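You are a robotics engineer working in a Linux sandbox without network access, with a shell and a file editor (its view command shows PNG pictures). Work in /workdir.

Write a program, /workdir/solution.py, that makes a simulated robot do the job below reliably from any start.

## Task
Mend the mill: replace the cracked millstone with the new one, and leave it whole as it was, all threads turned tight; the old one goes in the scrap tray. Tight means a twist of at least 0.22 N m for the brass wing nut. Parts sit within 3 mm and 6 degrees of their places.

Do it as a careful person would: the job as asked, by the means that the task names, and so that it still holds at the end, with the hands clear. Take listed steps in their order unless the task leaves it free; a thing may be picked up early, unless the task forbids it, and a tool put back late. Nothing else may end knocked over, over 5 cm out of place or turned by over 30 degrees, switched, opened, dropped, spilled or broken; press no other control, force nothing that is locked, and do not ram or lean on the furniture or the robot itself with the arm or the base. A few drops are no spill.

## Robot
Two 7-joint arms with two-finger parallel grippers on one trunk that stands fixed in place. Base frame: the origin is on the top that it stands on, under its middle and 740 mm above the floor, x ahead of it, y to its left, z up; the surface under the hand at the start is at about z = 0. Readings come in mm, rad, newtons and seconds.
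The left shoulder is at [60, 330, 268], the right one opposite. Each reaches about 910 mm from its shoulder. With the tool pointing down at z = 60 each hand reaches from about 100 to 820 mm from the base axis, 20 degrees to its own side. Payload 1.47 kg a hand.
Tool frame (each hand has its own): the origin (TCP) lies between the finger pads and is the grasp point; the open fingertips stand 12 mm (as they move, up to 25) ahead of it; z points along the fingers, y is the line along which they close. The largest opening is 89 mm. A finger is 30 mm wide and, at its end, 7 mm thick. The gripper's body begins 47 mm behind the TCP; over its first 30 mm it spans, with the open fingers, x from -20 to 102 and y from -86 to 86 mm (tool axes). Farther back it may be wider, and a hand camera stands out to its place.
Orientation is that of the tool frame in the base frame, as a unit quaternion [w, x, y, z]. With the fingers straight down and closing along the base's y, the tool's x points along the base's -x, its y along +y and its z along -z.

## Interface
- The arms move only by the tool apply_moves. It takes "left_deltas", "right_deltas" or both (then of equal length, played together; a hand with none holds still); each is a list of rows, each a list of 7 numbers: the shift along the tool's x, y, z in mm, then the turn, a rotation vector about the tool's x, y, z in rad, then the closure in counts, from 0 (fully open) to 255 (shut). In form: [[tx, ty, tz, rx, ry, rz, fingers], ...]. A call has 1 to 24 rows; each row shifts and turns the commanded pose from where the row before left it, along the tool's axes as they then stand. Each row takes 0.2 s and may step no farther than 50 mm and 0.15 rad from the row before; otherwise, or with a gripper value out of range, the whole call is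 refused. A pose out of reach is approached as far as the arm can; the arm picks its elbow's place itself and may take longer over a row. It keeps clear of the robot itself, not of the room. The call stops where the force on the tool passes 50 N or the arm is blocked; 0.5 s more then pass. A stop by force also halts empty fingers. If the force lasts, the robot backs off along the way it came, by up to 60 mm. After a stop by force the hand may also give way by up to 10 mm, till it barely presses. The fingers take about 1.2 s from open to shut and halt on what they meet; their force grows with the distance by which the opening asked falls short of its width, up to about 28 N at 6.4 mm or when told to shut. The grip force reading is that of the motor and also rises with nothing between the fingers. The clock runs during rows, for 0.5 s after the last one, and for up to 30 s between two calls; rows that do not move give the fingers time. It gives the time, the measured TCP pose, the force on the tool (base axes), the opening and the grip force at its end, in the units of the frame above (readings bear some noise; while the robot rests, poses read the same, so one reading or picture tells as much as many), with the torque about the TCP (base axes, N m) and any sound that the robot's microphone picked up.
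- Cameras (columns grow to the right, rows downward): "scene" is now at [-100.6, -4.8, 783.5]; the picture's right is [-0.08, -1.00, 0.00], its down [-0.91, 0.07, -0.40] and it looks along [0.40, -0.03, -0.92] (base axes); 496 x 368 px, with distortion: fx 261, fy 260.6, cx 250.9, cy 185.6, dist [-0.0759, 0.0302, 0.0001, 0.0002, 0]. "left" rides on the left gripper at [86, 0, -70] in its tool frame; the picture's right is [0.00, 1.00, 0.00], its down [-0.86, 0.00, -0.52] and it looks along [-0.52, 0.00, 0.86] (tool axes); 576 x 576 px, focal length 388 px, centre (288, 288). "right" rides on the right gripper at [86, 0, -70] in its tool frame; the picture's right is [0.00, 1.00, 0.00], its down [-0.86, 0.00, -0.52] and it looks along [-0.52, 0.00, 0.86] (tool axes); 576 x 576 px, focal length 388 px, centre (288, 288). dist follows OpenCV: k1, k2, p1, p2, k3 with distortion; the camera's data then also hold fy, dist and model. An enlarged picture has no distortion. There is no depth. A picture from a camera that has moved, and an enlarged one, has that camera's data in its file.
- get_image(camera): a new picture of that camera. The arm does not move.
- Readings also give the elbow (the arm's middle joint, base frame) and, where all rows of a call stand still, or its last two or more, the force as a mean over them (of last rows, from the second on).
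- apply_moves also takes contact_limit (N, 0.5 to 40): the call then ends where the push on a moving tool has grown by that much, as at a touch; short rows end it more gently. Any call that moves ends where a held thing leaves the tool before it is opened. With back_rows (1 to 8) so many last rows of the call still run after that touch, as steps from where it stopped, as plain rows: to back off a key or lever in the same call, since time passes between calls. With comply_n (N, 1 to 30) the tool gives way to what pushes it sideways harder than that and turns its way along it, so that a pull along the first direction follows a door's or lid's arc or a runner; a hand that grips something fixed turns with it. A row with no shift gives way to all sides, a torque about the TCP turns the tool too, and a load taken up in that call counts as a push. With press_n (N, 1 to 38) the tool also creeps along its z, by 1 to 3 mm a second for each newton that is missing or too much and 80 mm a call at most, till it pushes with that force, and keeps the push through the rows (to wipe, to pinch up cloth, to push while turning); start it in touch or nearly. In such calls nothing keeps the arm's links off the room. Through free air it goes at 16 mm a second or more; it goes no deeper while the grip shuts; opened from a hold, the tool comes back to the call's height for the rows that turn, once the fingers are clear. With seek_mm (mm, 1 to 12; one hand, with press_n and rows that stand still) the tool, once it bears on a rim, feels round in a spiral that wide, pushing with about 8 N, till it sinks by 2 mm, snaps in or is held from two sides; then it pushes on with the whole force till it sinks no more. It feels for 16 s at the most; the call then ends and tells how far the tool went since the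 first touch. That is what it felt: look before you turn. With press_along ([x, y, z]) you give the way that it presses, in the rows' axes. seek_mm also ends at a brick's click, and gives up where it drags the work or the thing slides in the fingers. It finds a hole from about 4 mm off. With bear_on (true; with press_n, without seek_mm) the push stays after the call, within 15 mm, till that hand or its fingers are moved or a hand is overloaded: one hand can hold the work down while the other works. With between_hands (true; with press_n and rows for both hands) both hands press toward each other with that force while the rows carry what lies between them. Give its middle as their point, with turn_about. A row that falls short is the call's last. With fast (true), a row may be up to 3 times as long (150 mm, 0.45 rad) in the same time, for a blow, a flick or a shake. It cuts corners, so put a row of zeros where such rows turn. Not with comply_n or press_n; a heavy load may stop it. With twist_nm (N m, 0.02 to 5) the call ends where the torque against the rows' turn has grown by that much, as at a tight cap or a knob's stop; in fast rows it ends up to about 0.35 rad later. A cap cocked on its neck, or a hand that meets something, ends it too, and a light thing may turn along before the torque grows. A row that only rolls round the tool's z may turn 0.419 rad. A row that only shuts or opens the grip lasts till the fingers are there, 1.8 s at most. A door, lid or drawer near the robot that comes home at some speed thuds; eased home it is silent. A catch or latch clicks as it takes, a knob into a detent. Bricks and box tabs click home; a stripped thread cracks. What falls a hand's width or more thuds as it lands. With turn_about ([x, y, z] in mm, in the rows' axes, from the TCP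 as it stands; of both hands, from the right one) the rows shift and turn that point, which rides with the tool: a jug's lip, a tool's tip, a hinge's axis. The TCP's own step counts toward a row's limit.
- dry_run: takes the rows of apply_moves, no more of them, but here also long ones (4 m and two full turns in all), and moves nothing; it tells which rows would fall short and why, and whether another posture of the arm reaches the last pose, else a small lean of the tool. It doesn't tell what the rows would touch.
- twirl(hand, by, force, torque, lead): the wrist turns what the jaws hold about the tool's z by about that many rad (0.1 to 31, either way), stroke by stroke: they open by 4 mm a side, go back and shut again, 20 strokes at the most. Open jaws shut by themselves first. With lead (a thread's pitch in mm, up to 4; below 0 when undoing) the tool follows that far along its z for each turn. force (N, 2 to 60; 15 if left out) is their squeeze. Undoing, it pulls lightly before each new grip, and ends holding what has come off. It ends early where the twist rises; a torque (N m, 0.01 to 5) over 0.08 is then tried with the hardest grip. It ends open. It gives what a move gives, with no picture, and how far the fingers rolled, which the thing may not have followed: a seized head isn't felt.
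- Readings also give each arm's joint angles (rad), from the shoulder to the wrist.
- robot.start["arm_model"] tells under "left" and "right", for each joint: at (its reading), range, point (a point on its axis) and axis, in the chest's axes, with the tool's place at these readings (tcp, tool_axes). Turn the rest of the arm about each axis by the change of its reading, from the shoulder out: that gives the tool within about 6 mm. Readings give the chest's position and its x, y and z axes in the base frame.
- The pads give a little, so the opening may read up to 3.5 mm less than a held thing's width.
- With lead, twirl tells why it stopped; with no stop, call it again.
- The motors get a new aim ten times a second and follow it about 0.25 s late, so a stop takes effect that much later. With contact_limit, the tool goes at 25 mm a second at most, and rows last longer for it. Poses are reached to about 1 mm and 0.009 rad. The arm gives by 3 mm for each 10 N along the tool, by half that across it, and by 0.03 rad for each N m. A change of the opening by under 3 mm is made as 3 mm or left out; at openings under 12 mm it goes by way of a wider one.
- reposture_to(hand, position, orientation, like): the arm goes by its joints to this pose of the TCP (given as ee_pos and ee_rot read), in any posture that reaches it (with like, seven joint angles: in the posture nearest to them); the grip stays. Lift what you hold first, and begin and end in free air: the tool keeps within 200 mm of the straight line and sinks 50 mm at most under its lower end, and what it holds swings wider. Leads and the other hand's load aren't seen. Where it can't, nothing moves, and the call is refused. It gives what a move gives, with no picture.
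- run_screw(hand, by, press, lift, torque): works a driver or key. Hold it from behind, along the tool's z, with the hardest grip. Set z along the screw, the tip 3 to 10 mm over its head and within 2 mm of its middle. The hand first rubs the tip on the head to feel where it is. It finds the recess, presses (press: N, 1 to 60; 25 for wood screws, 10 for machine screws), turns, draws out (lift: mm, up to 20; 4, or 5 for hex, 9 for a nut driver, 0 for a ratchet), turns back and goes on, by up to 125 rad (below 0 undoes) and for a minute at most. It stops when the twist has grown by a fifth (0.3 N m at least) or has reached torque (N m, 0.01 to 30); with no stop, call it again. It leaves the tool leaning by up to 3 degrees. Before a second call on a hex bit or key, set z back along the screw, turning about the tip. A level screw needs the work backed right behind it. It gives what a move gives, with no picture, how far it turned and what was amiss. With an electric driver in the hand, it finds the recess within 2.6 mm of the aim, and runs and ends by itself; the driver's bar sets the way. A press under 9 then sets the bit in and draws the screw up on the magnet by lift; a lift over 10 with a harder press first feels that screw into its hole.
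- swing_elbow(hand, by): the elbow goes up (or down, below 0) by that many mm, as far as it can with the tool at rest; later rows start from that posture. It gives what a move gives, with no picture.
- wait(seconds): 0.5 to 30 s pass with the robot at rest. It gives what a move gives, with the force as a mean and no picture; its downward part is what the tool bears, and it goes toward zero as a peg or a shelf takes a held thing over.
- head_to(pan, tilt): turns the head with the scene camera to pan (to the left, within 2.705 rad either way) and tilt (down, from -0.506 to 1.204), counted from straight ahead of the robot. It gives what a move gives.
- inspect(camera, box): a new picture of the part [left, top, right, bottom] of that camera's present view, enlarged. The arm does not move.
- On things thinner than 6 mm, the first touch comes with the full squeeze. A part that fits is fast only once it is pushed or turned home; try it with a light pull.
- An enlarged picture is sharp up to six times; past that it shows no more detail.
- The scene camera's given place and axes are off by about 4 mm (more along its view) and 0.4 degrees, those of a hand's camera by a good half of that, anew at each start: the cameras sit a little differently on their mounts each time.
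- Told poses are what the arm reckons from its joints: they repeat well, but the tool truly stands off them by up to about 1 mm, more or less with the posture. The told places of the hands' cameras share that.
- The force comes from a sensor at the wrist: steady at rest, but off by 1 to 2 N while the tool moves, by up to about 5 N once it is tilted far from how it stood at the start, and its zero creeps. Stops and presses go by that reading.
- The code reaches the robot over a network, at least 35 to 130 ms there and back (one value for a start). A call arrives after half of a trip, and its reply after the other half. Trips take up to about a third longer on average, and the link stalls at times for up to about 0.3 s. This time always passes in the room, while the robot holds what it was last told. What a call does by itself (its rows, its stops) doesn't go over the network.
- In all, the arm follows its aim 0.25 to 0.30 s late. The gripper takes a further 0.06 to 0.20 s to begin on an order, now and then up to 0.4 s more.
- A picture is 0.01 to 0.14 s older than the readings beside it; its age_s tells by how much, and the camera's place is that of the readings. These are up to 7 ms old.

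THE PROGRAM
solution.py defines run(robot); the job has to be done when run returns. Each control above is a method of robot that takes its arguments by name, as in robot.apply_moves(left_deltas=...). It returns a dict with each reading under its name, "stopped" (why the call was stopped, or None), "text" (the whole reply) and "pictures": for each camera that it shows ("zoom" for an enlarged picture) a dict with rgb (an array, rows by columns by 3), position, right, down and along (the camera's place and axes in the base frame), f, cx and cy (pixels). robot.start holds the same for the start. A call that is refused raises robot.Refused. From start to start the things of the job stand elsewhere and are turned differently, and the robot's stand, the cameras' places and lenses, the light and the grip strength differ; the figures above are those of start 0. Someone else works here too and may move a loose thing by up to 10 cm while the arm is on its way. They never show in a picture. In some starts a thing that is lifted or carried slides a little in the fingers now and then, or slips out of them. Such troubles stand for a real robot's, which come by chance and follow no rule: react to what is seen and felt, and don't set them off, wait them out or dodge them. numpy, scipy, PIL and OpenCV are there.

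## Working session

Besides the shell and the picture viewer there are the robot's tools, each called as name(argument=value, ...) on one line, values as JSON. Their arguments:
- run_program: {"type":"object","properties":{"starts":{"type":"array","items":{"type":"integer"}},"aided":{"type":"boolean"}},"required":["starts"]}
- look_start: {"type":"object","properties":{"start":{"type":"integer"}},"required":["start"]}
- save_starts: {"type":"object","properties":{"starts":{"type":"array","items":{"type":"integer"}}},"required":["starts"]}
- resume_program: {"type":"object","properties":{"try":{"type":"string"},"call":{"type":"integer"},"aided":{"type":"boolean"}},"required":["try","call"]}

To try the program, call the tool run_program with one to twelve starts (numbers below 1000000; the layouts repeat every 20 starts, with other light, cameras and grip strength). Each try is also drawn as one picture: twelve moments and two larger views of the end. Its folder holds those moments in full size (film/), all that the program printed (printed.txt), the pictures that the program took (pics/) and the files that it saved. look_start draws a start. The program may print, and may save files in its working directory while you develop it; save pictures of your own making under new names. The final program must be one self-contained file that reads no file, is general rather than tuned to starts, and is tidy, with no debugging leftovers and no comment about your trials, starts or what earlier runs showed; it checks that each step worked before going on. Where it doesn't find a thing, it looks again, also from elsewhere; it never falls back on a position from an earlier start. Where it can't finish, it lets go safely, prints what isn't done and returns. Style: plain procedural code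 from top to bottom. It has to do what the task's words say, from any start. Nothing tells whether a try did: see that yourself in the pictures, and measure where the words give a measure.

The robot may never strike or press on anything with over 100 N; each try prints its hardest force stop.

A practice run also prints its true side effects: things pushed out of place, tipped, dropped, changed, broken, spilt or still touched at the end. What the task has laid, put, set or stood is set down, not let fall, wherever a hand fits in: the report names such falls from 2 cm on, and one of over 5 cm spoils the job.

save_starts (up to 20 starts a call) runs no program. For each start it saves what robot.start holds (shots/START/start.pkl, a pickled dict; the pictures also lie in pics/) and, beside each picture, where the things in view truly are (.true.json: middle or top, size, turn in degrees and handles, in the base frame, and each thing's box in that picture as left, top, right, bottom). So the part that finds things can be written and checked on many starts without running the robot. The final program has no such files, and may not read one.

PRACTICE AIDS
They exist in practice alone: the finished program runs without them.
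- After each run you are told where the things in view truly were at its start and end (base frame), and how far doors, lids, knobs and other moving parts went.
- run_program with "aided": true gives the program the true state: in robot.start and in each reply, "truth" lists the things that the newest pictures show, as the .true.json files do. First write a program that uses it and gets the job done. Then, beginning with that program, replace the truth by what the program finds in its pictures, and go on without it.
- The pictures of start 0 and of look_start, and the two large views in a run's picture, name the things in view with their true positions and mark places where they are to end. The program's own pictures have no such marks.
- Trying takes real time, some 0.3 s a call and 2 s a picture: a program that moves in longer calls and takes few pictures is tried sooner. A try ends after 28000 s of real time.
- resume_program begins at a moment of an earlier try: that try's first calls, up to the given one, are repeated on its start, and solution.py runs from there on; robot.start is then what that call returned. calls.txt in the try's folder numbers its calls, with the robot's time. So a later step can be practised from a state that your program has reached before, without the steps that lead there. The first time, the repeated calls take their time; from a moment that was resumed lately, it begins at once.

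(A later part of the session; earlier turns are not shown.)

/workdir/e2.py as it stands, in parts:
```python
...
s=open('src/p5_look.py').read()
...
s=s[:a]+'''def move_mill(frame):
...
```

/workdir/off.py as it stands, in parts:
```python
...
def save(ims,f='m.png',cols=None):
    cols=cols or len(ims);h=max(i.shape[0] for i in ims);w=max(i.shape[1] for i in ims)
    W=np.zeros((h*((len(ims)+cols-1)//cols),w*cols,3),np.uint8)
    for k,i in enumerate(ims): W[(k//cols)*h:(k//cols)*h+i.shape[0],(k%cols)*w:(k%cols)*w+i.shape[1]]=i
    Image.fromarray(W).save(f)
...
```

View /workdir/runs/037_start88/film/10_459s.png

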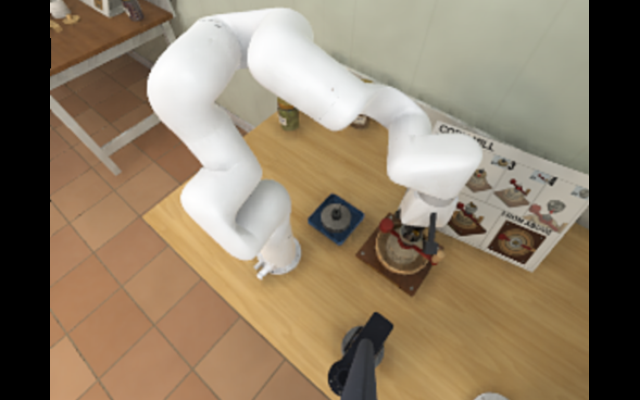

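View /workdir/runs/037_start88/film/11_547s.png

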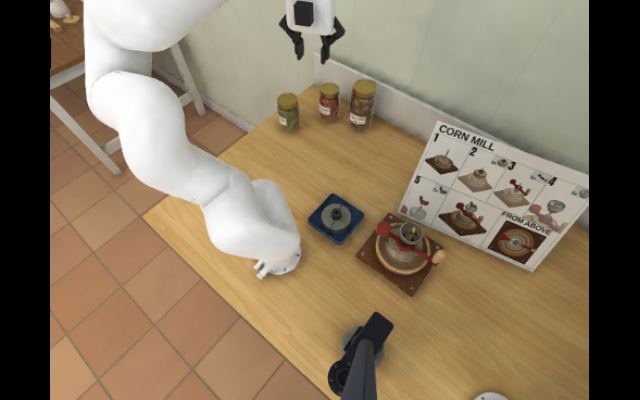

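```bash
cd /workdir && cat x_r.py; cat devlog.py; cat runs/037_start88/printed.txt | tail -30; ls runs/037_start88/pics | tail -20
```

```text
def _mk(robot,folder,xy,n):
    import glob as _g,json as _j
    from PIL import Image as _I
    r=_Rob(robot);_n[0]=n
    state.update({"robot": r, "readings": robot.start, "hand": "left", "closure": {"left": 0, "right": 0},
                  "camera error": {}, "mill as seen": {}, "failed poses": [], "makeshift": False,
                  "bare table": np.ones((len(MAP_X), len(MAP_Y)), bool)})
    return r
def _tr(tag):
    call('get_image',camera='left');_p('TRUTH',tag,[(n,_T[_TN[n]]['centre'],_T[_TN[n]]['yaw'],_T[_TN[n]]['tilt']) for n in ('crank','hopper','nut','new stone') if _TN[n] in _T],_tl())
def run(robot):
    _mk(robot,'037_start88',(280,60),231);_LIMIT[0]=1300;globals()['_T0']=_time.time()
    M=pose([278.8,59.1,0]);world['mill']=M
    state['camera error']['left']=np.array(E88);state['mill as seen']['left']=M
    for n in ('new stone','crank','hopper'): world[n]=at_height(M,SEAT[n])
    state['places']={n:at_height(M,SEAT[n]) for n in SEAT};world['nut']=at_height(M,151.5);set_jaws(45,at_once=False)
    _wrap('stroke_back',lambda r,*a:_tr('back'));_wrap('roll',lambda r,d,*a,**k:d<0 and _tr('roll %.0f'%d))
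    _tr('start');tighten();_tr('end')
E88= [0.9109376337294802, -0.23825292605203577, -2.752821283330742, -0.00025906868363892097, 0.000868078086034914, -0.00233989232983138]


# ================= dev instrumentation =================
import time as _time, pickle as _pickle, sys as _sys
np.set_printoptions(precision=1,suppress=True,linewidth=200)
_T={};_TN={'nut':'brass wing nut','hopper':'mill hopper','old stone':'cracked millstone','new stone':'new millstone','crank':'mill crank','tray':'scrap tray'}
_C={'nut':[0,0,11.5],'hopper':[0,0,20],'old stone':[0,0,24],'new stone':[0,0,24],'crank':[0,-5.3,29],'tray':[0,0,11]}
_T0=_time.time();_LIMIT=[3000];_n=[0];_LOG=open('log.txt','w')
def _p(*a): print('%5.0f #%d'%(state['readings']['clock'],_n[0]),*a,file=_LOG,flush=True)
def _s(T): return 'None' if T is None else '(%.1f %.1f %.1f) yaw %.1f tilt %.1f'%(*T[:3,3],heading(T[:3,0]),tilt(T))
def _e(name,T):
    t=_T.get(_TN.get(name))
    if t is None or T is None: return ''
    return 'err %s true yaw %.0f tilt %.0f'%(moved(T,_C[name])-t['centre'],t['yaw']+90,t['tilt'])
def _tl(): return 'tool (%.1f %.1f %.1f) yaw %.1f wr %.0f w %.1f F %s Tz %.2f j %s'%(*tool()[:3,3],yaw_of(tool()),wrist(),reading('grip_width'),reading('wrist_force'),reading('torque')[2],np.array(reading('joint angles')[:6]))
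class _Rob:
    def __init__(s,r): s.r=r;s.start=r.start;s.Refused=r.Refused
    def __getattr__(s,k):
        def f(**a):
            if _time.time()-_T0>_LIMIT[0]: raise RuntimeError('watchdog')
            r=getattr(s.r,k)(**a);_n[0]+=1
            for o in r.get('truth',[]):
                if 'centre' in o: _T[o['name']]=o
            ex=[l[:200] for l in r['text'].split('\n') if l and not l.startswith(('left','right','chest','head','clock','stopped in row','taken','every row','stops so far'))]
            if ex and k!='inspect': _p('      text:',k,ex[:2])
            if r['stopped'] and 'as much as was asked' not in r['stopped']: _p('      STOP',r['stopped'][:150])
            return r
        return f
def _wrap(n,after):
    f=globals()[n]
    def g(*a,**k):
        try: r=f(*a,**k)
        except Exception as e: _p('   !!',n,type(e).__name__,e,_tl());raise
        after(r,*a,**k);return r
    globals()[n]=g
_last=[None]
def _once(T): o=_last[0] is not T;_last[0]=T;return o
_wrap('convincing',lambda r,n,T,P:_once(T) and _p('   conv',n,len(P),_s(T),'a %.2f k %.2f'%(agreement(n,T,P),colour_share(n,T,P)) if T is not None else '',r,_e(n,T)))
_wrap('calibrate',lambda r:_p('CAL',state['hand'],state['camera error'][state['hand']][:3],(state['camera error'][state['hand']][3:]*573).round()/10,_s(world['mill']),['%.2f'%agreement('mill',world['mill'],[p]) for p in r]))
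_wrap('feel_to',lambda r,g,f,**k:_p('   feel',g[:3,3],f,'hit' if r else '',_tl()))
_wrap('follow',lambda r,F,s:_p('   at',tool()[:3,3]-F[-1][:3,3],_tl()))
_wrap('roll',lambda r,*a,**k:(r or abs(a[0])<6) and _p('   roll %.0f'%a[0],r,_tl()))
_wrap('close_on',lambda r,n,w:_p('   closed',n,_tl()))
_wrap('measure_load',lambda r,p:[_p('   load',n,T[:3,3],np.degrees(np.arccos(-T[2,2])).round(1),'%.1f'%heading(T[:3,0])) for n,T in held.items()])
_wrap('move_mill',lambda r,T:state['hand'] in state['camera error'] and _p('   mill',_s(T)))
_wrap('take',lambda r,n:_p('TAKEN',n,state['hand']))
_wrap('let_go',lambda r,n,h:_p('LETGO',n))
_wrap('recover',lambda r:_p('RECOVER'))
_wrap('examine',lambda r,n,p:_p('EXAMINE',n,p,r,_s(world.get(n)),_e(n,world.get(n))))
_wrap('search',lambda r,n,P,p,s,tumbled=False:tumbled and _p('   tumble',n,len(P),p,_s(r),'b %.2f'%belief(n,r,P),_e(n,r)))
def _snap():
    _pickle.dump((_n[0],{k:v for k,v in state.items() if k not in('robot','readings')},world,last_seen,held),open('snap_%03d.pkl'%_n[0],'wb'))
_wrap('take',lambda r,n:_snap());_wrap('let_go',lambda r,n,h:_snap());_wrap('survey',lambda r:_snap())
def _restore(robot,f):
    n,s,w,l,h=_pickle.load(open(f,'rb'));_n[0]=n;state.update(s);state.update(robot=robot,readings=robot.start)
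    for a,b in ((world,w),(last_seen,l),(held,h)): a.clear();a.update(b)
_run=run
def run(robot):
    t=_time.time();c=_time.process_time();globals()['_T0']=t
    if '_setup' in globals(): _setup()
    try: _run(_Rob(robot))
    finally: print('real %.0f cpu %.0f'%(_time.time()-t,_time.process_time()-c))
def _resume(folder,snap,callno,go):
    global run
    def run(robot):
        r=_Rob(robot);_restore(r,'/workdir/runs/%s/snap_%03d.pkl'%(folder,snap));_n[0]=callno
        state.setdefault('mill as seen',{'left':world['mill']});state.setdefault('failed poses',[])
        st=_pickle.load(open('/workdir/shots/%d/start.pkl'%(int(folder.split('start')[1])%20),'rb'))
        r.start={**robot.start,'pictures':st['pictures']}
        t=_time.time();globals()['_T0']=t;_LIMIT[0]=1300
        try: go()
        except (Stuck,RuntimeError) as e: print('STUCK',e)
        print('real %.0f'%(_time.time()-t))
def _steps(k):
    for _,*step in STEPS[k:]: persist(*step)
def _truth(n):
    t=_T.get(_TN[n]);return None if t is None else (t['centre'],t['yaw'],t['tilt'])
def _drop(name,h,lean,spot=None):
    persist(lambda:name in held or take(name),tries=3)
    spot=free_spots(name)[0][1] if spot is None else spot
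    travel(pointing_down([*spot,h],bearing(pose([*spot,0]))+180,lean))
    follow([at_height(tool(),h)],20);_snap()
    set_jaws(88);lose(name);_p('DROPPED',name,spot,h,lean)
    recover();persist(find,name);_p('FOUND',name,_s(world[name]),_truth(name));_snap()
    persist(bring,name,'table',tries=5);_p('PARKED',name,_s(world[name]),_truth(name))
def _bp(r,o,b):
    if r[0] is not None: _p('   best',r[0][:3,3],'yaw %.0f wrist_at %.0f lean %.0f tilt %.0f'%(yaw_of(r[0]),wrist_at(r[0]),lean_of(r[0]),tilt(r[0])),r[1] if isinstance(r[1],tuple) else '')
    else: _p('   best NONE')
_wrap('best_pose',_bp)
_L0={}
_call=call
def call(control,**a):
    r=_call(control,**a)
    for o in r.get('truth',[]):
        if o['name'] not in _TN.values() or o['name']=='scrap tray':
            c=np.array(o.get('centre',o.get('top')),float);k=(o['name'],'centre' in o,round(c[0]/90) if 'jar' in o['name'] else 0,round(c[1]/90) if 'jar' in o['name'] else 0)
            if k in _L0 and norm(c-_L0[k])>1.5 and 'centre' in o: _p('   !!MOVED',o['name'],_L0[k],c)
            _L0[k]=c
    return r
_wrap('unwind',lambda r:reading('ee_pos')[2]>415 and _p('   unwound?',_tl()))

def _dropat(name,off,h,dest='table'):
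    persist(lambda:name in held or take(name),tries=3)
    if norm(tool()[:2,3]-world['mill'][:2,3]-off)>40: travel(pose([*(world['mill'][:2,3]+off),h],tool()[:3,:3]))
    follow([pose([*(world['mill'][:2,3]+off),h],tool()[:3,:3])],20);_snap()
    set_jaws(88);lose(name);_p('DROPPED',name,off,h);recover()
    persist(bring,name,dest,tries=6);_p('PARKED',name,_s(world[name]),_truth(name))
Stopped: the crank does not sit as it did. Not done: check the work.
246_left.json
246_left.png
249_left.json
249_left.png
252_left.json
252_left.png
260_left.json
260_left.png
269_left.json
269_left.png
272_left.json
272_left.png
276_left.json
276_left.png
357_left.json
357_left.png
360_left.json
360_left.png
364_left.json
364_left.png
```

```bash
cd /workdir && python -c "
from PIL import Image
ims=[Image.open('runs/037_start88/film/%s.png'%n).convert('RGB').crop((350,195,470,305)).resize((600,550),Image.LANCZOS) for n in ('00_0s','10_459s','11_547s')]
m=Image.new('RGB',(1800,550))
for i,im in enumerate(ims): m.paste(im,(600*i,0))
m.save('m.png')
ims=[Image.open('runs/037_start88/pics/%s_left.png'%n).convert('RGB') for n in ('276','357','360')]
m=Image.new('RGB',(576*3,576))
for i,im in enumerate(ims): m.paste(im,(576*i,0))
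m.save('m1.png')
"
```

```text
(no output)
```

View /workdir/m.png

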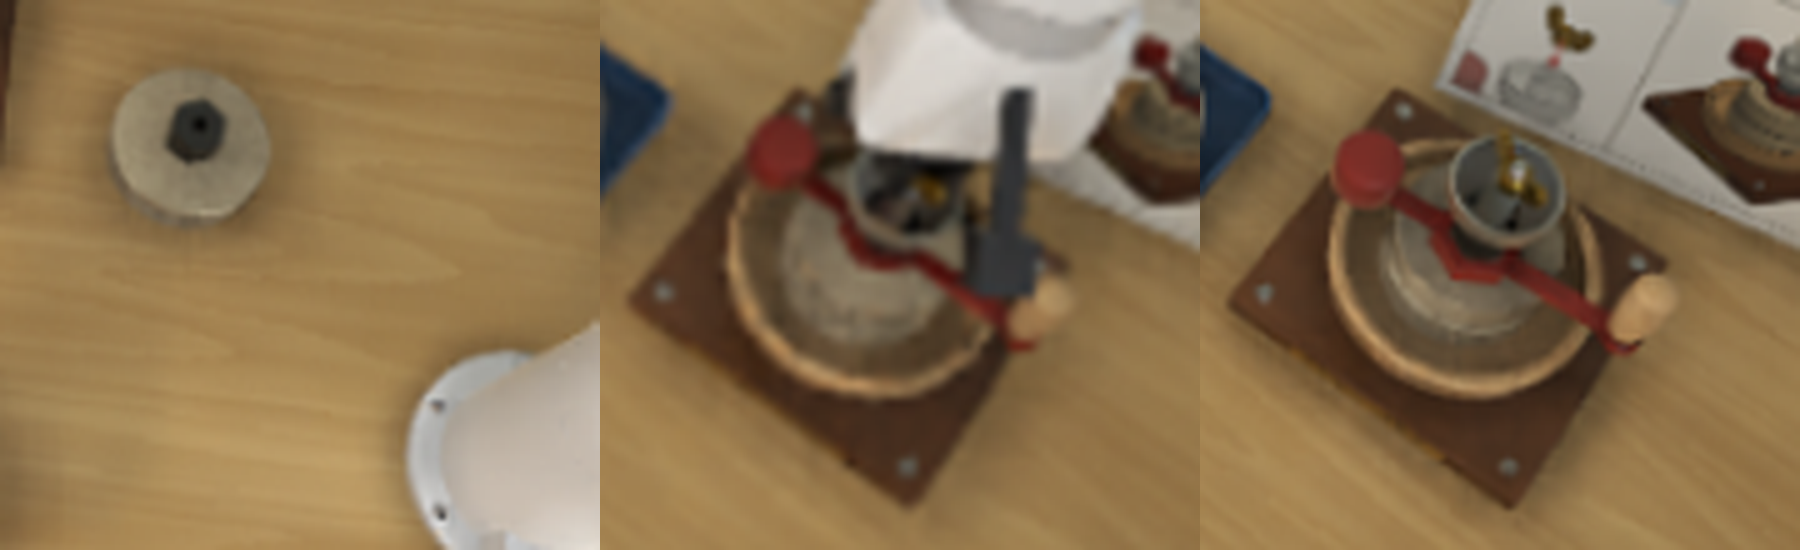

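View /workdir/m1.png

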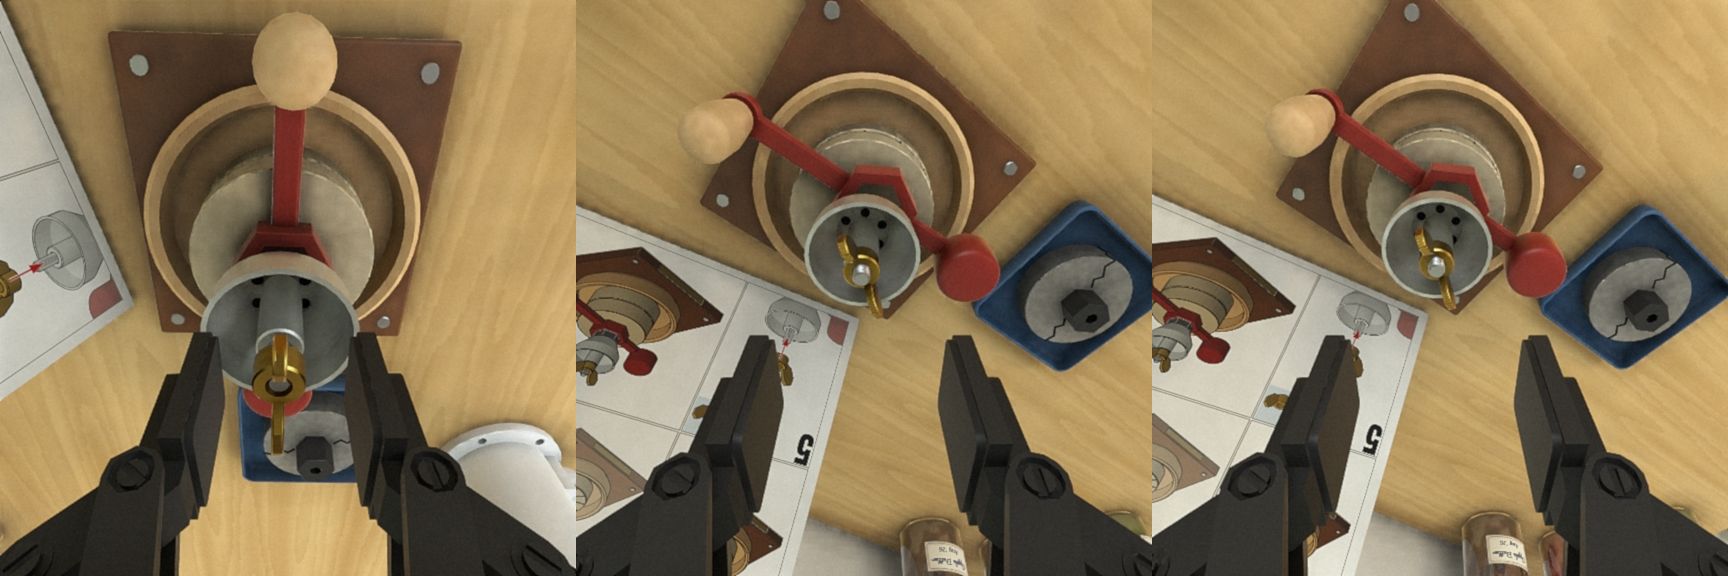

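```bash
cd /workdir && cat > solution.py <<'EOF'
def run(robot):
    r = robot.get_image(camera="left")
    for o in r.get("truth", []):
        if o["name"] in ("mill crank", "brass wing nut", "mill hopper", "new millstone"):
            print(o["name"], o.get("centre"), o.get("yaw"), o.get("tilt"))
    print({k: v for k, v in robot.start.items() if k.startswith("left") and k != "left_joint angles"})
    print(robot.start["text"][-600:])
EOF
```

```text
(no output)
```

resume_program(try="037_start88", call=300, aided=true)

```text
start 88: the program ran to its end; ended at 521 s after 1 calls; force stops 0; side effects: sk mill nut is still touched; picture: runs/040_start88/film.png
truly, at the start (base frame, mm): new millstone middle [217.0, -140.0, 24.0], turned -99.0 degrees; mill crank middle [280.0, 55.0, 109.0], turned -90.0 degrees; mill hopper middle [280.0, 60.0, 124.0], turned -90.0 degrees; brass wing nut middle [280.0, 60.0, 155.0], turned -90.0 degrees; cracked millstone middle [280.0, 60.0, 80.0], turned -90.0 degrees; scrap tray top [250.0, 270.0, 4.0], turned -90.0 degrees; corn mill leaflet middle [524.0, -51.0, 133.0], turned -79.0 degrees; scrap tray middle [250.0, 270.0, 11.0], turned -90.0 degrees; canning jar middle [650.0, 460.0, 84.0], turned -76.0 degrees
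truly, at the end (base frame, mm): new millstone middle [280.0, 60.0, 80.0], turned -91.0 degrees; mill crank middle [279.0, 54.0, 109.0], turned -91.0 degrees; mill hopper middle [280.0, 61.0, 124.0], turned -89.0 degrees; brass wing nut middle [280.0, 60.0, 155.0], turned -119.0 degrees; cracked millstone middle [249.0, 270.0, 28.0], turned -90.0 degrees; scrap tray top [250.0, 270.0, 4.0], turned -90.0 degrees; scrap tray middle [250.0, 270.0, 11.0], turned -90.0 degrees; corn mill leaflet middle [524.0, -51.0, 133.0], turned -79.0 degrees
new millstone [280.0, 60.0, 80.0] -91.0 0
mill crank [279.0, 54.0, 109.0] -91.0 0
mill hopper [280.0, 61.0, 124.0] -89.0 0
brass wing nut [280.0, 60.0, 155.0] -119.0 0
{'left_ee_pos': [280.5, 60.2, 170.6], 'left_ee_rot': [0.003, -0.431, 0.903, 0.0], 'left_wrist_force': [-1.2, -0.8, 0.0], 'left_torque': [-0.04, 0.06, -0.18], 'left_grip_width': 16.6, 'left_gripper_force': 27.8, 'left_elbow': [59.0, 389.1, 560.0], "left joints allow a turn about the tool's z of": [2.618, -4.538]}
s: [380.1, -337.8, 419.7]
right_ee_rot: [-0.001, 1.0, -0.012, 0.002]
right_wrist_force: [-0.1, -0.4, 0.3]
right_torque: [0.07, 0.0, 0.02]
right_grip_width: 88.8
right_gripper_force: 0.3
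right_joint angles: [0.559, -0.536, -0.382, 1.937, -0.192, 1.702, 0.223]
right_elbow: [-21.0, -404.0, 545.0]
left joints allow a turn about the tool's z of: [2.618, -4.538]
chest position: [-0.0, -0.1, 267.8]
chest axes: [[1.0, 0.0, 0.0], [0.0, 1.0, 0.0], [0.0, 0.0, 1.0]]
head pan, tilt: [0.672, 1.014]
stopped in row 12 (left hand): the torque grew by the amount asked; the commanded pose is now the measured one
```

```bash
cd /workdir && cat > solution.py <<'EOF'
import numpy as np
def show(robot, tag, r0):
    r = robot.get_image(camera="left")
    print(tag, r0["left_ee_pos"], r0["left_wrist_force"], r0["left_torque"], r0["left_grip_width"],
          [(o["name"][-6:], o.get("centre"), o.get("yaw"), o.get("tilt")) for o in r.get("truth", []) if o["name"] in ("mill crank", "brass wing nut", "mill hopper", "new millstone")])
def run(robot):
    for k in range(5):
        robot.apply_moves(left_deltas=[[0, 0, 0, 0, 0, float(np.radians(3)), 255]])
        r = robot.wait(seconds=0.5)
        show(robot, k, r)
    c = (89.5 - 52) / 0.353
    r = robot.apply_moves(left_deltas=[[0, 0, 0, 0, 0, 0, c]] * 2)
    show(robot, "open", r)
    r = robot.apply_moves(left_deltas=[[0, 0, -17.5, 0, 0, 0, c]] * 4 + [[0, 0, 0, 0, 0, 0, c]])
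    show(robot, "up", r)
EOF
```

```text
(no output)
```

resume_program(try="037_start88", call=300, aided=true)

```text
start 88: the program ran to its end; ended at 534 s after 19 calls; force stops 0; side effects: none; picture: runs/041_start88/film.png
truly, at the start (base frame, mm): new millstone middle [217.0, -140.0, 24.0], turned -99.0 degrees; mill crank middle [280.0, 55.0, 109.0], turned -90.0 degrees; mill hopper middle [280.0, 60.0, 124.0], turned -90.0 degrees; brass wing nut middle [280.0, 60.0, 155.0], turned -90.0 degrees; cracked millstone middle [280.0, 60.0, 80.0], turned -90.0 degrees; scrap tray top [250.0, 270.0, 4.0], turned -90.0 degrees; corn mill leaflet middle [524.0, -51.0, 133.0], turned -79.0 degrees; scrap tray middle [250.0, 270.0, 11.0], turned -90.0 degrees; canning jar middle [650.0, 460.0, 84.0], turned -76.0 degrees
truly, at the end (base frame, mm): new millstone middle [281.0, 60.0, 80.0], turned -91.0 degrees; mill crank middle [268.0, 54.0, 117.0], turned -87.0 degrees; mill hopper middle [281.0, 61.0, 124.0], turned -90.0 degrees; brass wing nut middle [280.0, 60.0, 155.0], turned -120.0 degrees; cracked millstone middle [249.0, 270.0, 28.0], turned -90.0 degrees; scrap tray top [250.0, 270.0, 4.0], turned -90.0 degrees; corn mill leaflet middle [524.0, -51.0, 133.0], turned -79.0 degrees; scrap tray middle [250.0, 270.0, 11.0], turned -90.0 degrees
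0 [280.8, 60.5, 170.6] [-0.1, 0.0, 0.0] [-0.04, 0.01, -0.01] 16.3 [('lstone', [280.0, 60.0, 80.0], -91.0, 0), (' crank', [279.0, 54.0, 109.0], -91.0, 0), ('hopper', [280.0, 61.0, 124.0], -89.0, 0), ('ng nut', [280.0, 60.0, 155.0], -119.0, 0)]
1 [280.8, 60.5, 170.6] [0.1, 0.0, -0.1] [-0.04, -0.02, -0.02] 16.3 [('lstone', [280.0, 60.0, 80.0], -91.0, 0), (' crank', [279.0, 54.0, 109.0], -91.0, 0), ('hopper', [280.0, 61.0, 124.0], -89.0, 0), ('ng nut', [280.0, 60.0, 155.0], -119.0, 0)]
2 [280.8, 60.4, 170.6] [-0.2, 0.0, 0.1] [-0.11, -0.04, -0.15] 15.9 [('lstone', [280.0, 60.0, 80.0], -91.0, 0), (' crank', [279.0, 54.0, 109.0], -91.0, 0), ('hopper', [280.0, 61.0, 124.0], -89.0, 0), ('ng nut', [280.0, 60.0, 155.0], -119.0, 0)]
3 [280.8, 60.4, 170.6] [-0.5, -0.4, -0.1] [-0.12, 0.03, 0.16] 15.9 [('lstone', [280.0, 60.0, 80.0], -91.0, 0), (' crank', [279.0, 54.0, 109.0], -91.0, 0), ('hopper', [280.0, 61.0, 124.0], -89.0, 0), ('ng nut', [280.0, 60.0, 155.0], -119.0, 0)]
4 [280.6, 60.4, 170.6] [-1.8, -0.1, 0.6] [0.01, -0.09, 0.46] 16.3 [('lstone', [280.0, 60.0, 80.0], -91.0, 0), (' crank', [279.0, 54.0, 109.0], -91.0, 0), ('hopper', [280.0, 61.0, 124.0], -89.0, 0), ('ng nut', [280.0, 60.0, 155.0], -120.0, 0)]
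open [280.6, 60.4, 170.5] [0.1, 0.1, 0.0] [-0.06, 0.03, 0.01] 52.5 [('lstone', [281.0, 60.0, 80.0], -91.0, 0), (' crank', [268.0, 55.0, 117.0], -86.0, 1), ('hopper', [281.0, 61.0, 124.0], -90.0, 0), ('ng nut', [280.0, 60.0, 156.0], -120.0, 0)]
up [280.4, 60.7, 240.8] [0.2, 0.2, -0.4] [-0.07, 0.05, 0.0] 52.5 [('lstone', [281.0, 60.0, 80.0], -91.0, 0), (' crank', [268.0, 54.0, 117.0], -87.0, 3), ('hopper', [281.0, 61.0, 124.0], -90.0, 0), ('ng nut', [280.0, 60.0, 155.0], -120.0, 0)]
```

```bash
cd /workdir && cat > t_rel.py <<'EOF'
import numpy as np
def show(robot, tag, r0):
    r = robot.get_image(camera="left")
    print(tag, r0["left_ee_pos"], r0["left_wrist_force"], r0["left_torque"], r0["left_grip_width"],
          [(o["name"][-6:], o.get("centre"), o.get("yaw"), o.get("tilt")) for o in r.get("truth", []) if o["name"] in ("mill crank", "brass wing nut", "mill hopper", "new millstone")], [l for l in r0["text"].split("\n") if "sound" in l or "heard" in l])
def run(robot):
    for k in range(5):
        robot.apply_moves(left_deltas=[[0, 0, 0, 0, 0, float(np.radians(3)), 255]])
        r = robot.wait(seconds=0.5)
    show(robot, k, r)
    r = robot.wait(seconds=3)
    show(robot, "wait", r)
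    for k in range(3):
        r = robot.apply_moves(left_deltas=[[0, 0, 0, 0, 0, -float(np.radians(1.5)), 255]])
        show(robot, "back", r)
    c = (89.5 - 52) / 0.353
    r = robot.apply_moves(left_deltas=[[0, 0, 0, 0, 0, 0, c]] * 2)
    show(robot, "open", r)
    r = robot.apply_moves(left_deltas=[[0, 0, -17.5, 0, 0, 0, c]] * 4 + [[0, 0, 0, 0, 0, 0, c]])
    show(robot, "up", r)
EOF
cp t_rel.py solution.py
```

```text
(no output)
```

resume_program(try="037_start88", call=300, aided=true)

```text
start 88: the program ran to its end; ended at 541 s after 23 calls; force stops 0; side effects: none; picture: runs/042_start88/film.png
truly, at the start (base frame, mm): new millstone middle [217.0, -140.0, 24.0], turned -99.0 degrees; mill crank middle [280.0, 55.0, 109.0], turned -90.0 degrees; mill hopper middle [280.0, 60.0, 124.0], turned -90.0 degrees; brass wing nut middle [280.0, 60.0, 155.0], turned -90.0 degrees; cracked millstone middle [280.0, 60.0, 80.0], turned -90.0 degrees; scrap tray top [250.0, 270.0, 4.0], turned -90.0 degrees; corn mill leaflet middle [524.0, -51.0, 133.0], turned -79.0 degrees; scrap tray middle [250.0, 270.0, 11.0], turned -90.0 degrees; canning jar middle [650.0, 460.0, 84.0], turned -76.0 degrees
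truly, at the end (base frame, mm): new millstone middle [281.0, 60.0, 80.0], turned -91.0 degrees; mill crank middle [269.0, 54.0, 116.0], turned -87.0 degrees; mill hopper middle [281.0, 61.0, 124.0], turned -90.0 degrees; brass wing nut middle [280.0, 60.0, 155.0], turned -120.0 degrees; cracked millstone middle [249.0, 270.0, 28.0], turned -90.0 degrees; scrap tray top [250.0, 270.0, 4.0], turned -90.0 degrees; corn mill leaflet middle [524.0, -51.0, 133.0], turned -79.0 degrees; scrap tray middle [250.0, 270.0, 11.0], turned -90.0 degrees
4 [280.6, 60.4, 170.6] [-1.2, 0.0, 0.3] [-0.04, -0.01, 0.54] 16.3 [('lstone', [281.0, 60.0, 80.0], -91.0, 0), (' crank', [269.0, 54.0, 118.0], -87.0, 3), ('hopper', [281.0, 61.0, 124.0], -90.0, 0), ('ng nut', [280.0, 60.0, 155.0], -120.0, 0)] []
wait [280.6, 60.3, 170.5] [-1.0, 0.2, 0.3] [-0.01, -0.08, 0.42] 16.3 [('lstone', [281.0, 60.0, 80.0], -91.0, 0), (' crank', [269.0, 54.0, 117.0], -87.0, 3), ('hopper', [281.0, 61.0, 124.0], -90.0, 0), ('ng nut', [280.0, 60.0, 155.0], -120.0, 0)] []
back [280.6, 60.3, 170.5] [-0.2, -0.3, -0.2] [0.0, -0.02, 0.1] 15.9 [('lstone', [281.0, 60.0, 80.0], -91.0, 0), (' crank', [269.0, 54.0, 117.0], -87.0, 3), ('hopper', [281.0, 61.0, 124.0], -90.0, 0), ('ng nut', [280.0, 60.0, 155.0], -120.0, 0)] []
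back [280.6, 60.3, 170.5] [-1.8, -1.6, 0.2] [-0.05, 0.06, -0.14] 15.9 [('lstone', [281.0, 60.0, 80.0], -91.0, 0), (' crank', [269.0, 54.0, 116.0], -87.0, 3), ('hopper', [281.0, 61.0, 124.0], -90.0, 0), ('ng nut', [280.0, 60.0, 155.0], -120.0, 0)] []
back [280.8, 60.4, 170.5] [-0.1, 0.5, 0.5] [-0.05, 0.06, -0.22] 15.9 [('lstone', [281.0, 60.0, 80.0], -91.0, 0), (' crank', [269.0, 54.0, 116.0], -87.0, 3), ('hopper', [281.0, 61.0, 124.0], -90.0, 0), ('ng nut', [280.0, 60.0, 155.0], -120.0, 0)] []
open [280.8, 60.4, 170.5] [-0.2, -0.1, -0.3] [-0.02, -0.02, 0.0] 52.2 [('lstone', [281.0, 60.0, 80.0], -91.0, 0), (' crank', [269.0, 54.0, 116.0], -87.0, 3), ('hopper', [281.0, 61.0, 124.0], -90.0, 0), ('ng nut', [280.0, 60.0, 155.0], -120.0, 0)] []
up [280.0, 60.7, 240.5] [0.0, 0.0, -0.3] [-0.03, 0.01, -0.01] 52.2 [('lstone', [281.0, 60.0, 80.0], -91.0, 0), (' crank', [269.0, 54.0, 116.0], -87.0, 3), ('hopper', [281.0, 61.0, 124.0], -90.0, 0), ('ng nut', [280.0, 60.0, 155.0], -120.0, 0)] []
```

```bash
cd /workdir && cat > t_rel.py <<'EOF'
import numpy as np
def show(robot, tag, r0):
    r = robot.get_image(camera="left")
    print(tag, r0["clock"], r0["left_wrist_force"], r0["left_torque"], r0["left_grip_width"],
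          [(o["name"][-6:], o.get("centre"), o.get("yaw"), o.get("tilt")) for o in r.get("truth", []) if o["name"] in ("mill crank", "brass wing nut", "mill hopper", "new millstone")], [l for l in r0["text"].split("\n") if "sound" in l or "heard" in l])
def run(robot):
    for k in range(4):
        robot.apply_moves(left_deltas=[[0, 0, 0, 0, 0, float(np.radians(3)), 255]])
        r = robot.wait(seconds=0.5)
    show(robot, k, r)
    r = robot.wait(seconds=4)
    show(robot, "wait", r)
    for k in range(7):
        robot.apply_moves(left_deltas=[[0, 0, 0, 0, 0, float(np.radians(0.6)), 255]])
        r = robot.wait(seconds=1.5)
        show(robot, "fine", r)
EOF
cp t_rel.py solution.py
```

```text
(no output)
```

resume_program(try="037_start88", call=300, aided=true)

```text
start 88: the program ran to its end; ended at 555 s after 32 calls; force stops 0; side effects: sk mill nut is still touched; picture: runs/043_start88/film.png
truly, at the start (base frame, mm): new millstone middle [217.0, -140.0, 24.0], turned -99.0 degrees; mill crank middle [280.0, 55.0, 109.0], turned -90.0 degrees; mill hopper middle [280.0, 60.0, 124.0], turned -90.0 degrees; brass wing nut middle [280.0, 60.0, 155.0], turned -90.0 degrees; cracked millstone middle [280.0, 60.0, 80.0], turned -90.0 degrees; scrap tray top [250.0, 270.0, 4.0], turned -90.0 degrees; corn mill leaflet middle [524.0, -51.0, 133.0], turned -79.0 degrees; scrap tray middle [250.0, 270.0, 11.0], turned -90.0 degrees; canning jar middle [650.0, 460.0, 84.0], turned -76.0 degrees
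truly, at the end (base frame, mm): new millstone middle [281.0, 60.0, 80.0], turned -91.0 degrees; mill crank middle [269.0, 54.0, 112.0], turned -87.0 degrees; mill hopper middle [281.0, 61.0, 124.0], turned -90.0 degrees; brass wing nut middle [280.0, 60.0, 155.0], turned -122.0 degrees; cracked millstone middle [249.0, 270.0, 28.0], turned -90.0 degrees; scrap tray top [250.0, 270.0, 4.0], turned -90.0 degrees; scrap tray middle [250.0, 270.0, 11.0], turned -90.0 degrees; corn mill leaflet middle [524.0, -51.0, 133.0], turned -79.0 degrees
3 528.6 [-1.0, -0.6, 0.2] [-0.01, -0.07, 0.16] 15.9 [('lstone', [281.0, 60.0, 80.0], -91.0, 0), (' crank', [268.0, 54.0, 118.0], -87.0, 3), ('hopper', [281.0, 61.0, 124.0], -90.0, 0), ('ng nut', [280.0, 60.0, 155.0], -119.0, 0)] []
wait 533.3 [-1.0, -0.3, 0.2] [-0.03, 0.0, 0.1] 15.9 [('lstone', [281.0, 60.0, 80.0], -91.0, 0), (' crank', [269.0, 54.0, 117.0], -87.0, 3), ('hopper', [281.0, 61.0, 124.0], -90.0, 0), ('ng nut', [280.0, 60.0, 155.0], -119.0, 0)] []
fine 536.4 [-0.7, 0.2, 0.3] [-0.01, -0.03, 0.27] 15.9 [('lstone', [281.0, 60.0, 80.0], -91.0, 0), (' crank', [269.0, 54.0, 116.0], -87.0, 3), ('hopper', [281.0, 61.0, 124.0], -90.0, 0), ('ng nut', [280.0, 60.0, 155.0], -119.0, 0)] []
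fine 539.4 [-0.7, 0.1, 0.2] [-0.13, 0.04, 0.19] 15.9 [('lstone', [281.0, 60.0, 80.0], -91.0, 0), (' crank', [269.0, 54.0, 116.0], -87.0, 3), ('hopper', [281.0, 61.0, 124.0], -90.0, 0), ('ng nut', [280.0, 60.0, 155.0], -119.0, 0)] []
fine 542.5 [-0.3, -0.3, -0.1] [0.05, -0.07, 0.26] 15.9 [('lstone', [281.0, 60.0, 80.0], -91.0, 0), (' crank', [269.0, 54.0, 115.0], -87.0, 3), ('hopper', [281.0, 61.0, 124.0], -90.0, 0), ('ng nut', [280.0, 60.0, 155.0], -120.0, 0)] []
fine 545.5 [-0.6, 0.5, 0.6] [-0.04, 0.07, 0.34] 15.9 [('lstone', [281.0, 60.0, 80.0], -91.0, 0), (' crank', [269.0, 54.0, 114.0], -87.0, 3), ('hopper', [281.0, 61.0, 124.0], -90.0, 0), ('ng nut', [280.0, 60.0, 155.0], -120.0, 0)] []
fine 548.5 [0.1, -0.3, 0.1] [-0.12, 0.04, 0.42] 15.9 [('lstone', [281.0, 60.0, 80.0], -91.0, 0), (' crank', [269.0, 54.0, 113.0], -87.0, 3), ('hopper', [281.0, 61.0, 124.0], -90.0, 0), ('ng nut', [280.0, 60.0, 155.0], -121.0, 0)] []
fine 551.5 [-0.1, -0.1, 0.1] [-0.09, 0.1, 0.42] 16.3 [('lstone', [281.0, 60.0, 80.0], -91.0, 0), (' crank', [269.0, 54.0, 113.0], -87.0, 3), ('hopper', [281.0, 61.0, 124.0], -90.0, 0), ('ng nut', [280.0, 60.0, 155.0], -121.0, 0)] []
fine 554.6 [-0.5, 0.1, 0.2] [0.01, -0.08, 0.32] 16.3 [('lstone', [281.0, 60.0, 80.0], -91.0, 0), (' crank', [269.0, 54.0, 112.0], -87.0, 3), ('hopper', [281.0, 61.0, 124.0], -90.0, 0), ('ng nut', [280.0, 60.0, 155.0], -122.0, 0)] []
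```

```bash
cd /workdir && cat > t_rel.py <<'EOF'
import numpy as np
def show(robot, tag, r0):
    r = robot.get_image(camera="left")
    print(tag, r0["clock"], r0["left_wrist_force"], r0["left_torque"], r0["left_grip_width"],
          [(o["name"][-6:], o.get("centre"), o.get("yaw"), o.get("tilt")) for o in r.get("truth", []) if o["name"] in ("mill crank", "brass wing nut", "mill hopper", "new millstone")], [l for l in r0["text"].split("\n") if "sound" in l or "heard" in l])
    return r
def run(robot):
    for k in range(6):
        r = robot.wait(seconds=8)
        r = show(robot, "wait", r)
    print([o for o in r["truth"] if o["name"] == "mill crank"])
EOF
cp t_rel.py solution.py
```

```text
(no output)
```

resume_program(try="037_start88", call=300, aided=true)

```text
start 88: the program ran to its end; ended at 573 s after 12 calls; force stops 0; side effects: sk mill nut is still touched; picture: runs/044_start88/film.png
truly, at the start (base frame, mm): new millstone middle [217.0, -140.0, 24.0], turned -99.0 degrees; mill crank middle [280.0, 55.0, 109.0], turned -90.0 degrees; mill hopper middle [280.0, 60.0, 124.0], turned -90.0 degrees; brass wing nut middle [280.0, 60.0, 155.0], turned -90.0 degrees; cracked millstone middle [280.0, 60.0, 80.0], turned -90.0 degrees; scrap tray top [250.0, 270.0, 4.0], turned -90.0 degrees; corn mill leaflet middle [524.0, -51.0, 133.0], turned -79.0 degrees; scrap tray middle [250.0, 270.0, 11.0], turned -90.0 degrees; canning jar middle [650.0, 460.0, 84.0], turned -76.0 degrees
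truly, at the end (base frame, mm): new millstone middle [280.0, 60.0, 80.0], turned -91.0 degrees; mill crank middle [279.0, 54.0, 109.0], turned -91.0 degrees; mill hopper middle [280.0, 61.0, 124.0], turned -89.0 degrees; brass wing nut middle [280.0, 60.0, 155.0], turned -119.0 degrees; cracked millstone middle [249.0, 270.0, 28.0], turned -90.0 degrees; scrap tray top [250.0, 270.0, 4.0], turned -90.0 degrees; scrap tray middle [250.0, 270.0, 11.0], turned -90.0 degrees; corn mill leaflet middle [524.0, -51.0, 133.0], turned -79.0 degrees
wait 529.3 [-1.5, -2.1, 0.1] [-0.03, 0.15, -0.04] 16.6 [('lstone', [280.0, 60.0, 80.0], -91.0, 0), (' crank', [279.0, 54.0, 109.0], -91.0, 0), ('hopper', [280.0, 61.0, 124.0], -89.0, 0), ('ng nut', [280.0, 60.0, 155.0], -119.0, 0)] []
wait 538.0 [-1.8, -2.0, 0.1] [-0.05, 0.11, -0.05] 16.6 [('lstone', [280.0, 60.0, 80.0], -91.0, 0), (' crank', [279.0, 54.0, 109.0], -91.0, 0), ('hopper', [280.0, 61.0, 124.0], -89.0, 0), ('ng nut', [280.0, 60.0, 155.0], -119.0, 0)] []
wait 546.7 [-1.7, -1.9, 0.1] [-0.05, 0.12, -0.06] 16.6 [('lstone', [280.0, 60.0, 80.0], -91.0, 0), (' crank', [279.0, 54.0, 109.0], -91.0, 0), ('hopper', [280.0, 61.0, 124.0], -89.0, 0), ('ng nut', [280.0, 60.0, 155.0], -119.0, 0)] []
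wait 555.3 [-1.6, -2.0, 0.0] [-0.06, 0.14, -0.06] 16.6 [('lstone', [280.0, 60.0, 80.0], -91.0, 0), (' crank', [279.0, 54.0, 109.0], -91.0, 0), ('hopper', [280.0, 61.0, 124.0], -89.0, 0), ('ng nut', [280.0, 60.0, 155.0], -119.0, 0)] []
wait 564.0 [-1.7, -2.2, 0.2] [-0.05, 0.14, -0.07] 16.6 [('lstone', [280.0, 60.0, 80.0], -91.0, 0), (' crank', [279.0, 54.0, 109.0], -91.0, 0), ('hopper', [280.0, 61.0, 124.0], -89.0, 0), ('ng nut', [280.0, 60.0, 155.0], -119.0, 0)] []
wait 572.7 [-1.8, -1.9, 0.0] [-0.03, 0.16, -0.05] 16.6 [('lstone', [280.0, 60.0, 80.0], -91.0, 0), (' crank', [279.0, 54.0, 109.0], -91.0, 0), ('hopper', [280.0, 61.0, 124.0], -89.0, 0), ('ng nut', [280.0, 60.0, 155.0], -119.0, 0)] []
[{'name': 'mill crank', 'centre': [279.0, 54.0, 109.0], 'size': [182.0, 48.0, 58.0], 'yaw': -91.0, 'tilt': 0, 'foot_top_z': [80.0, 138.0]}]
```

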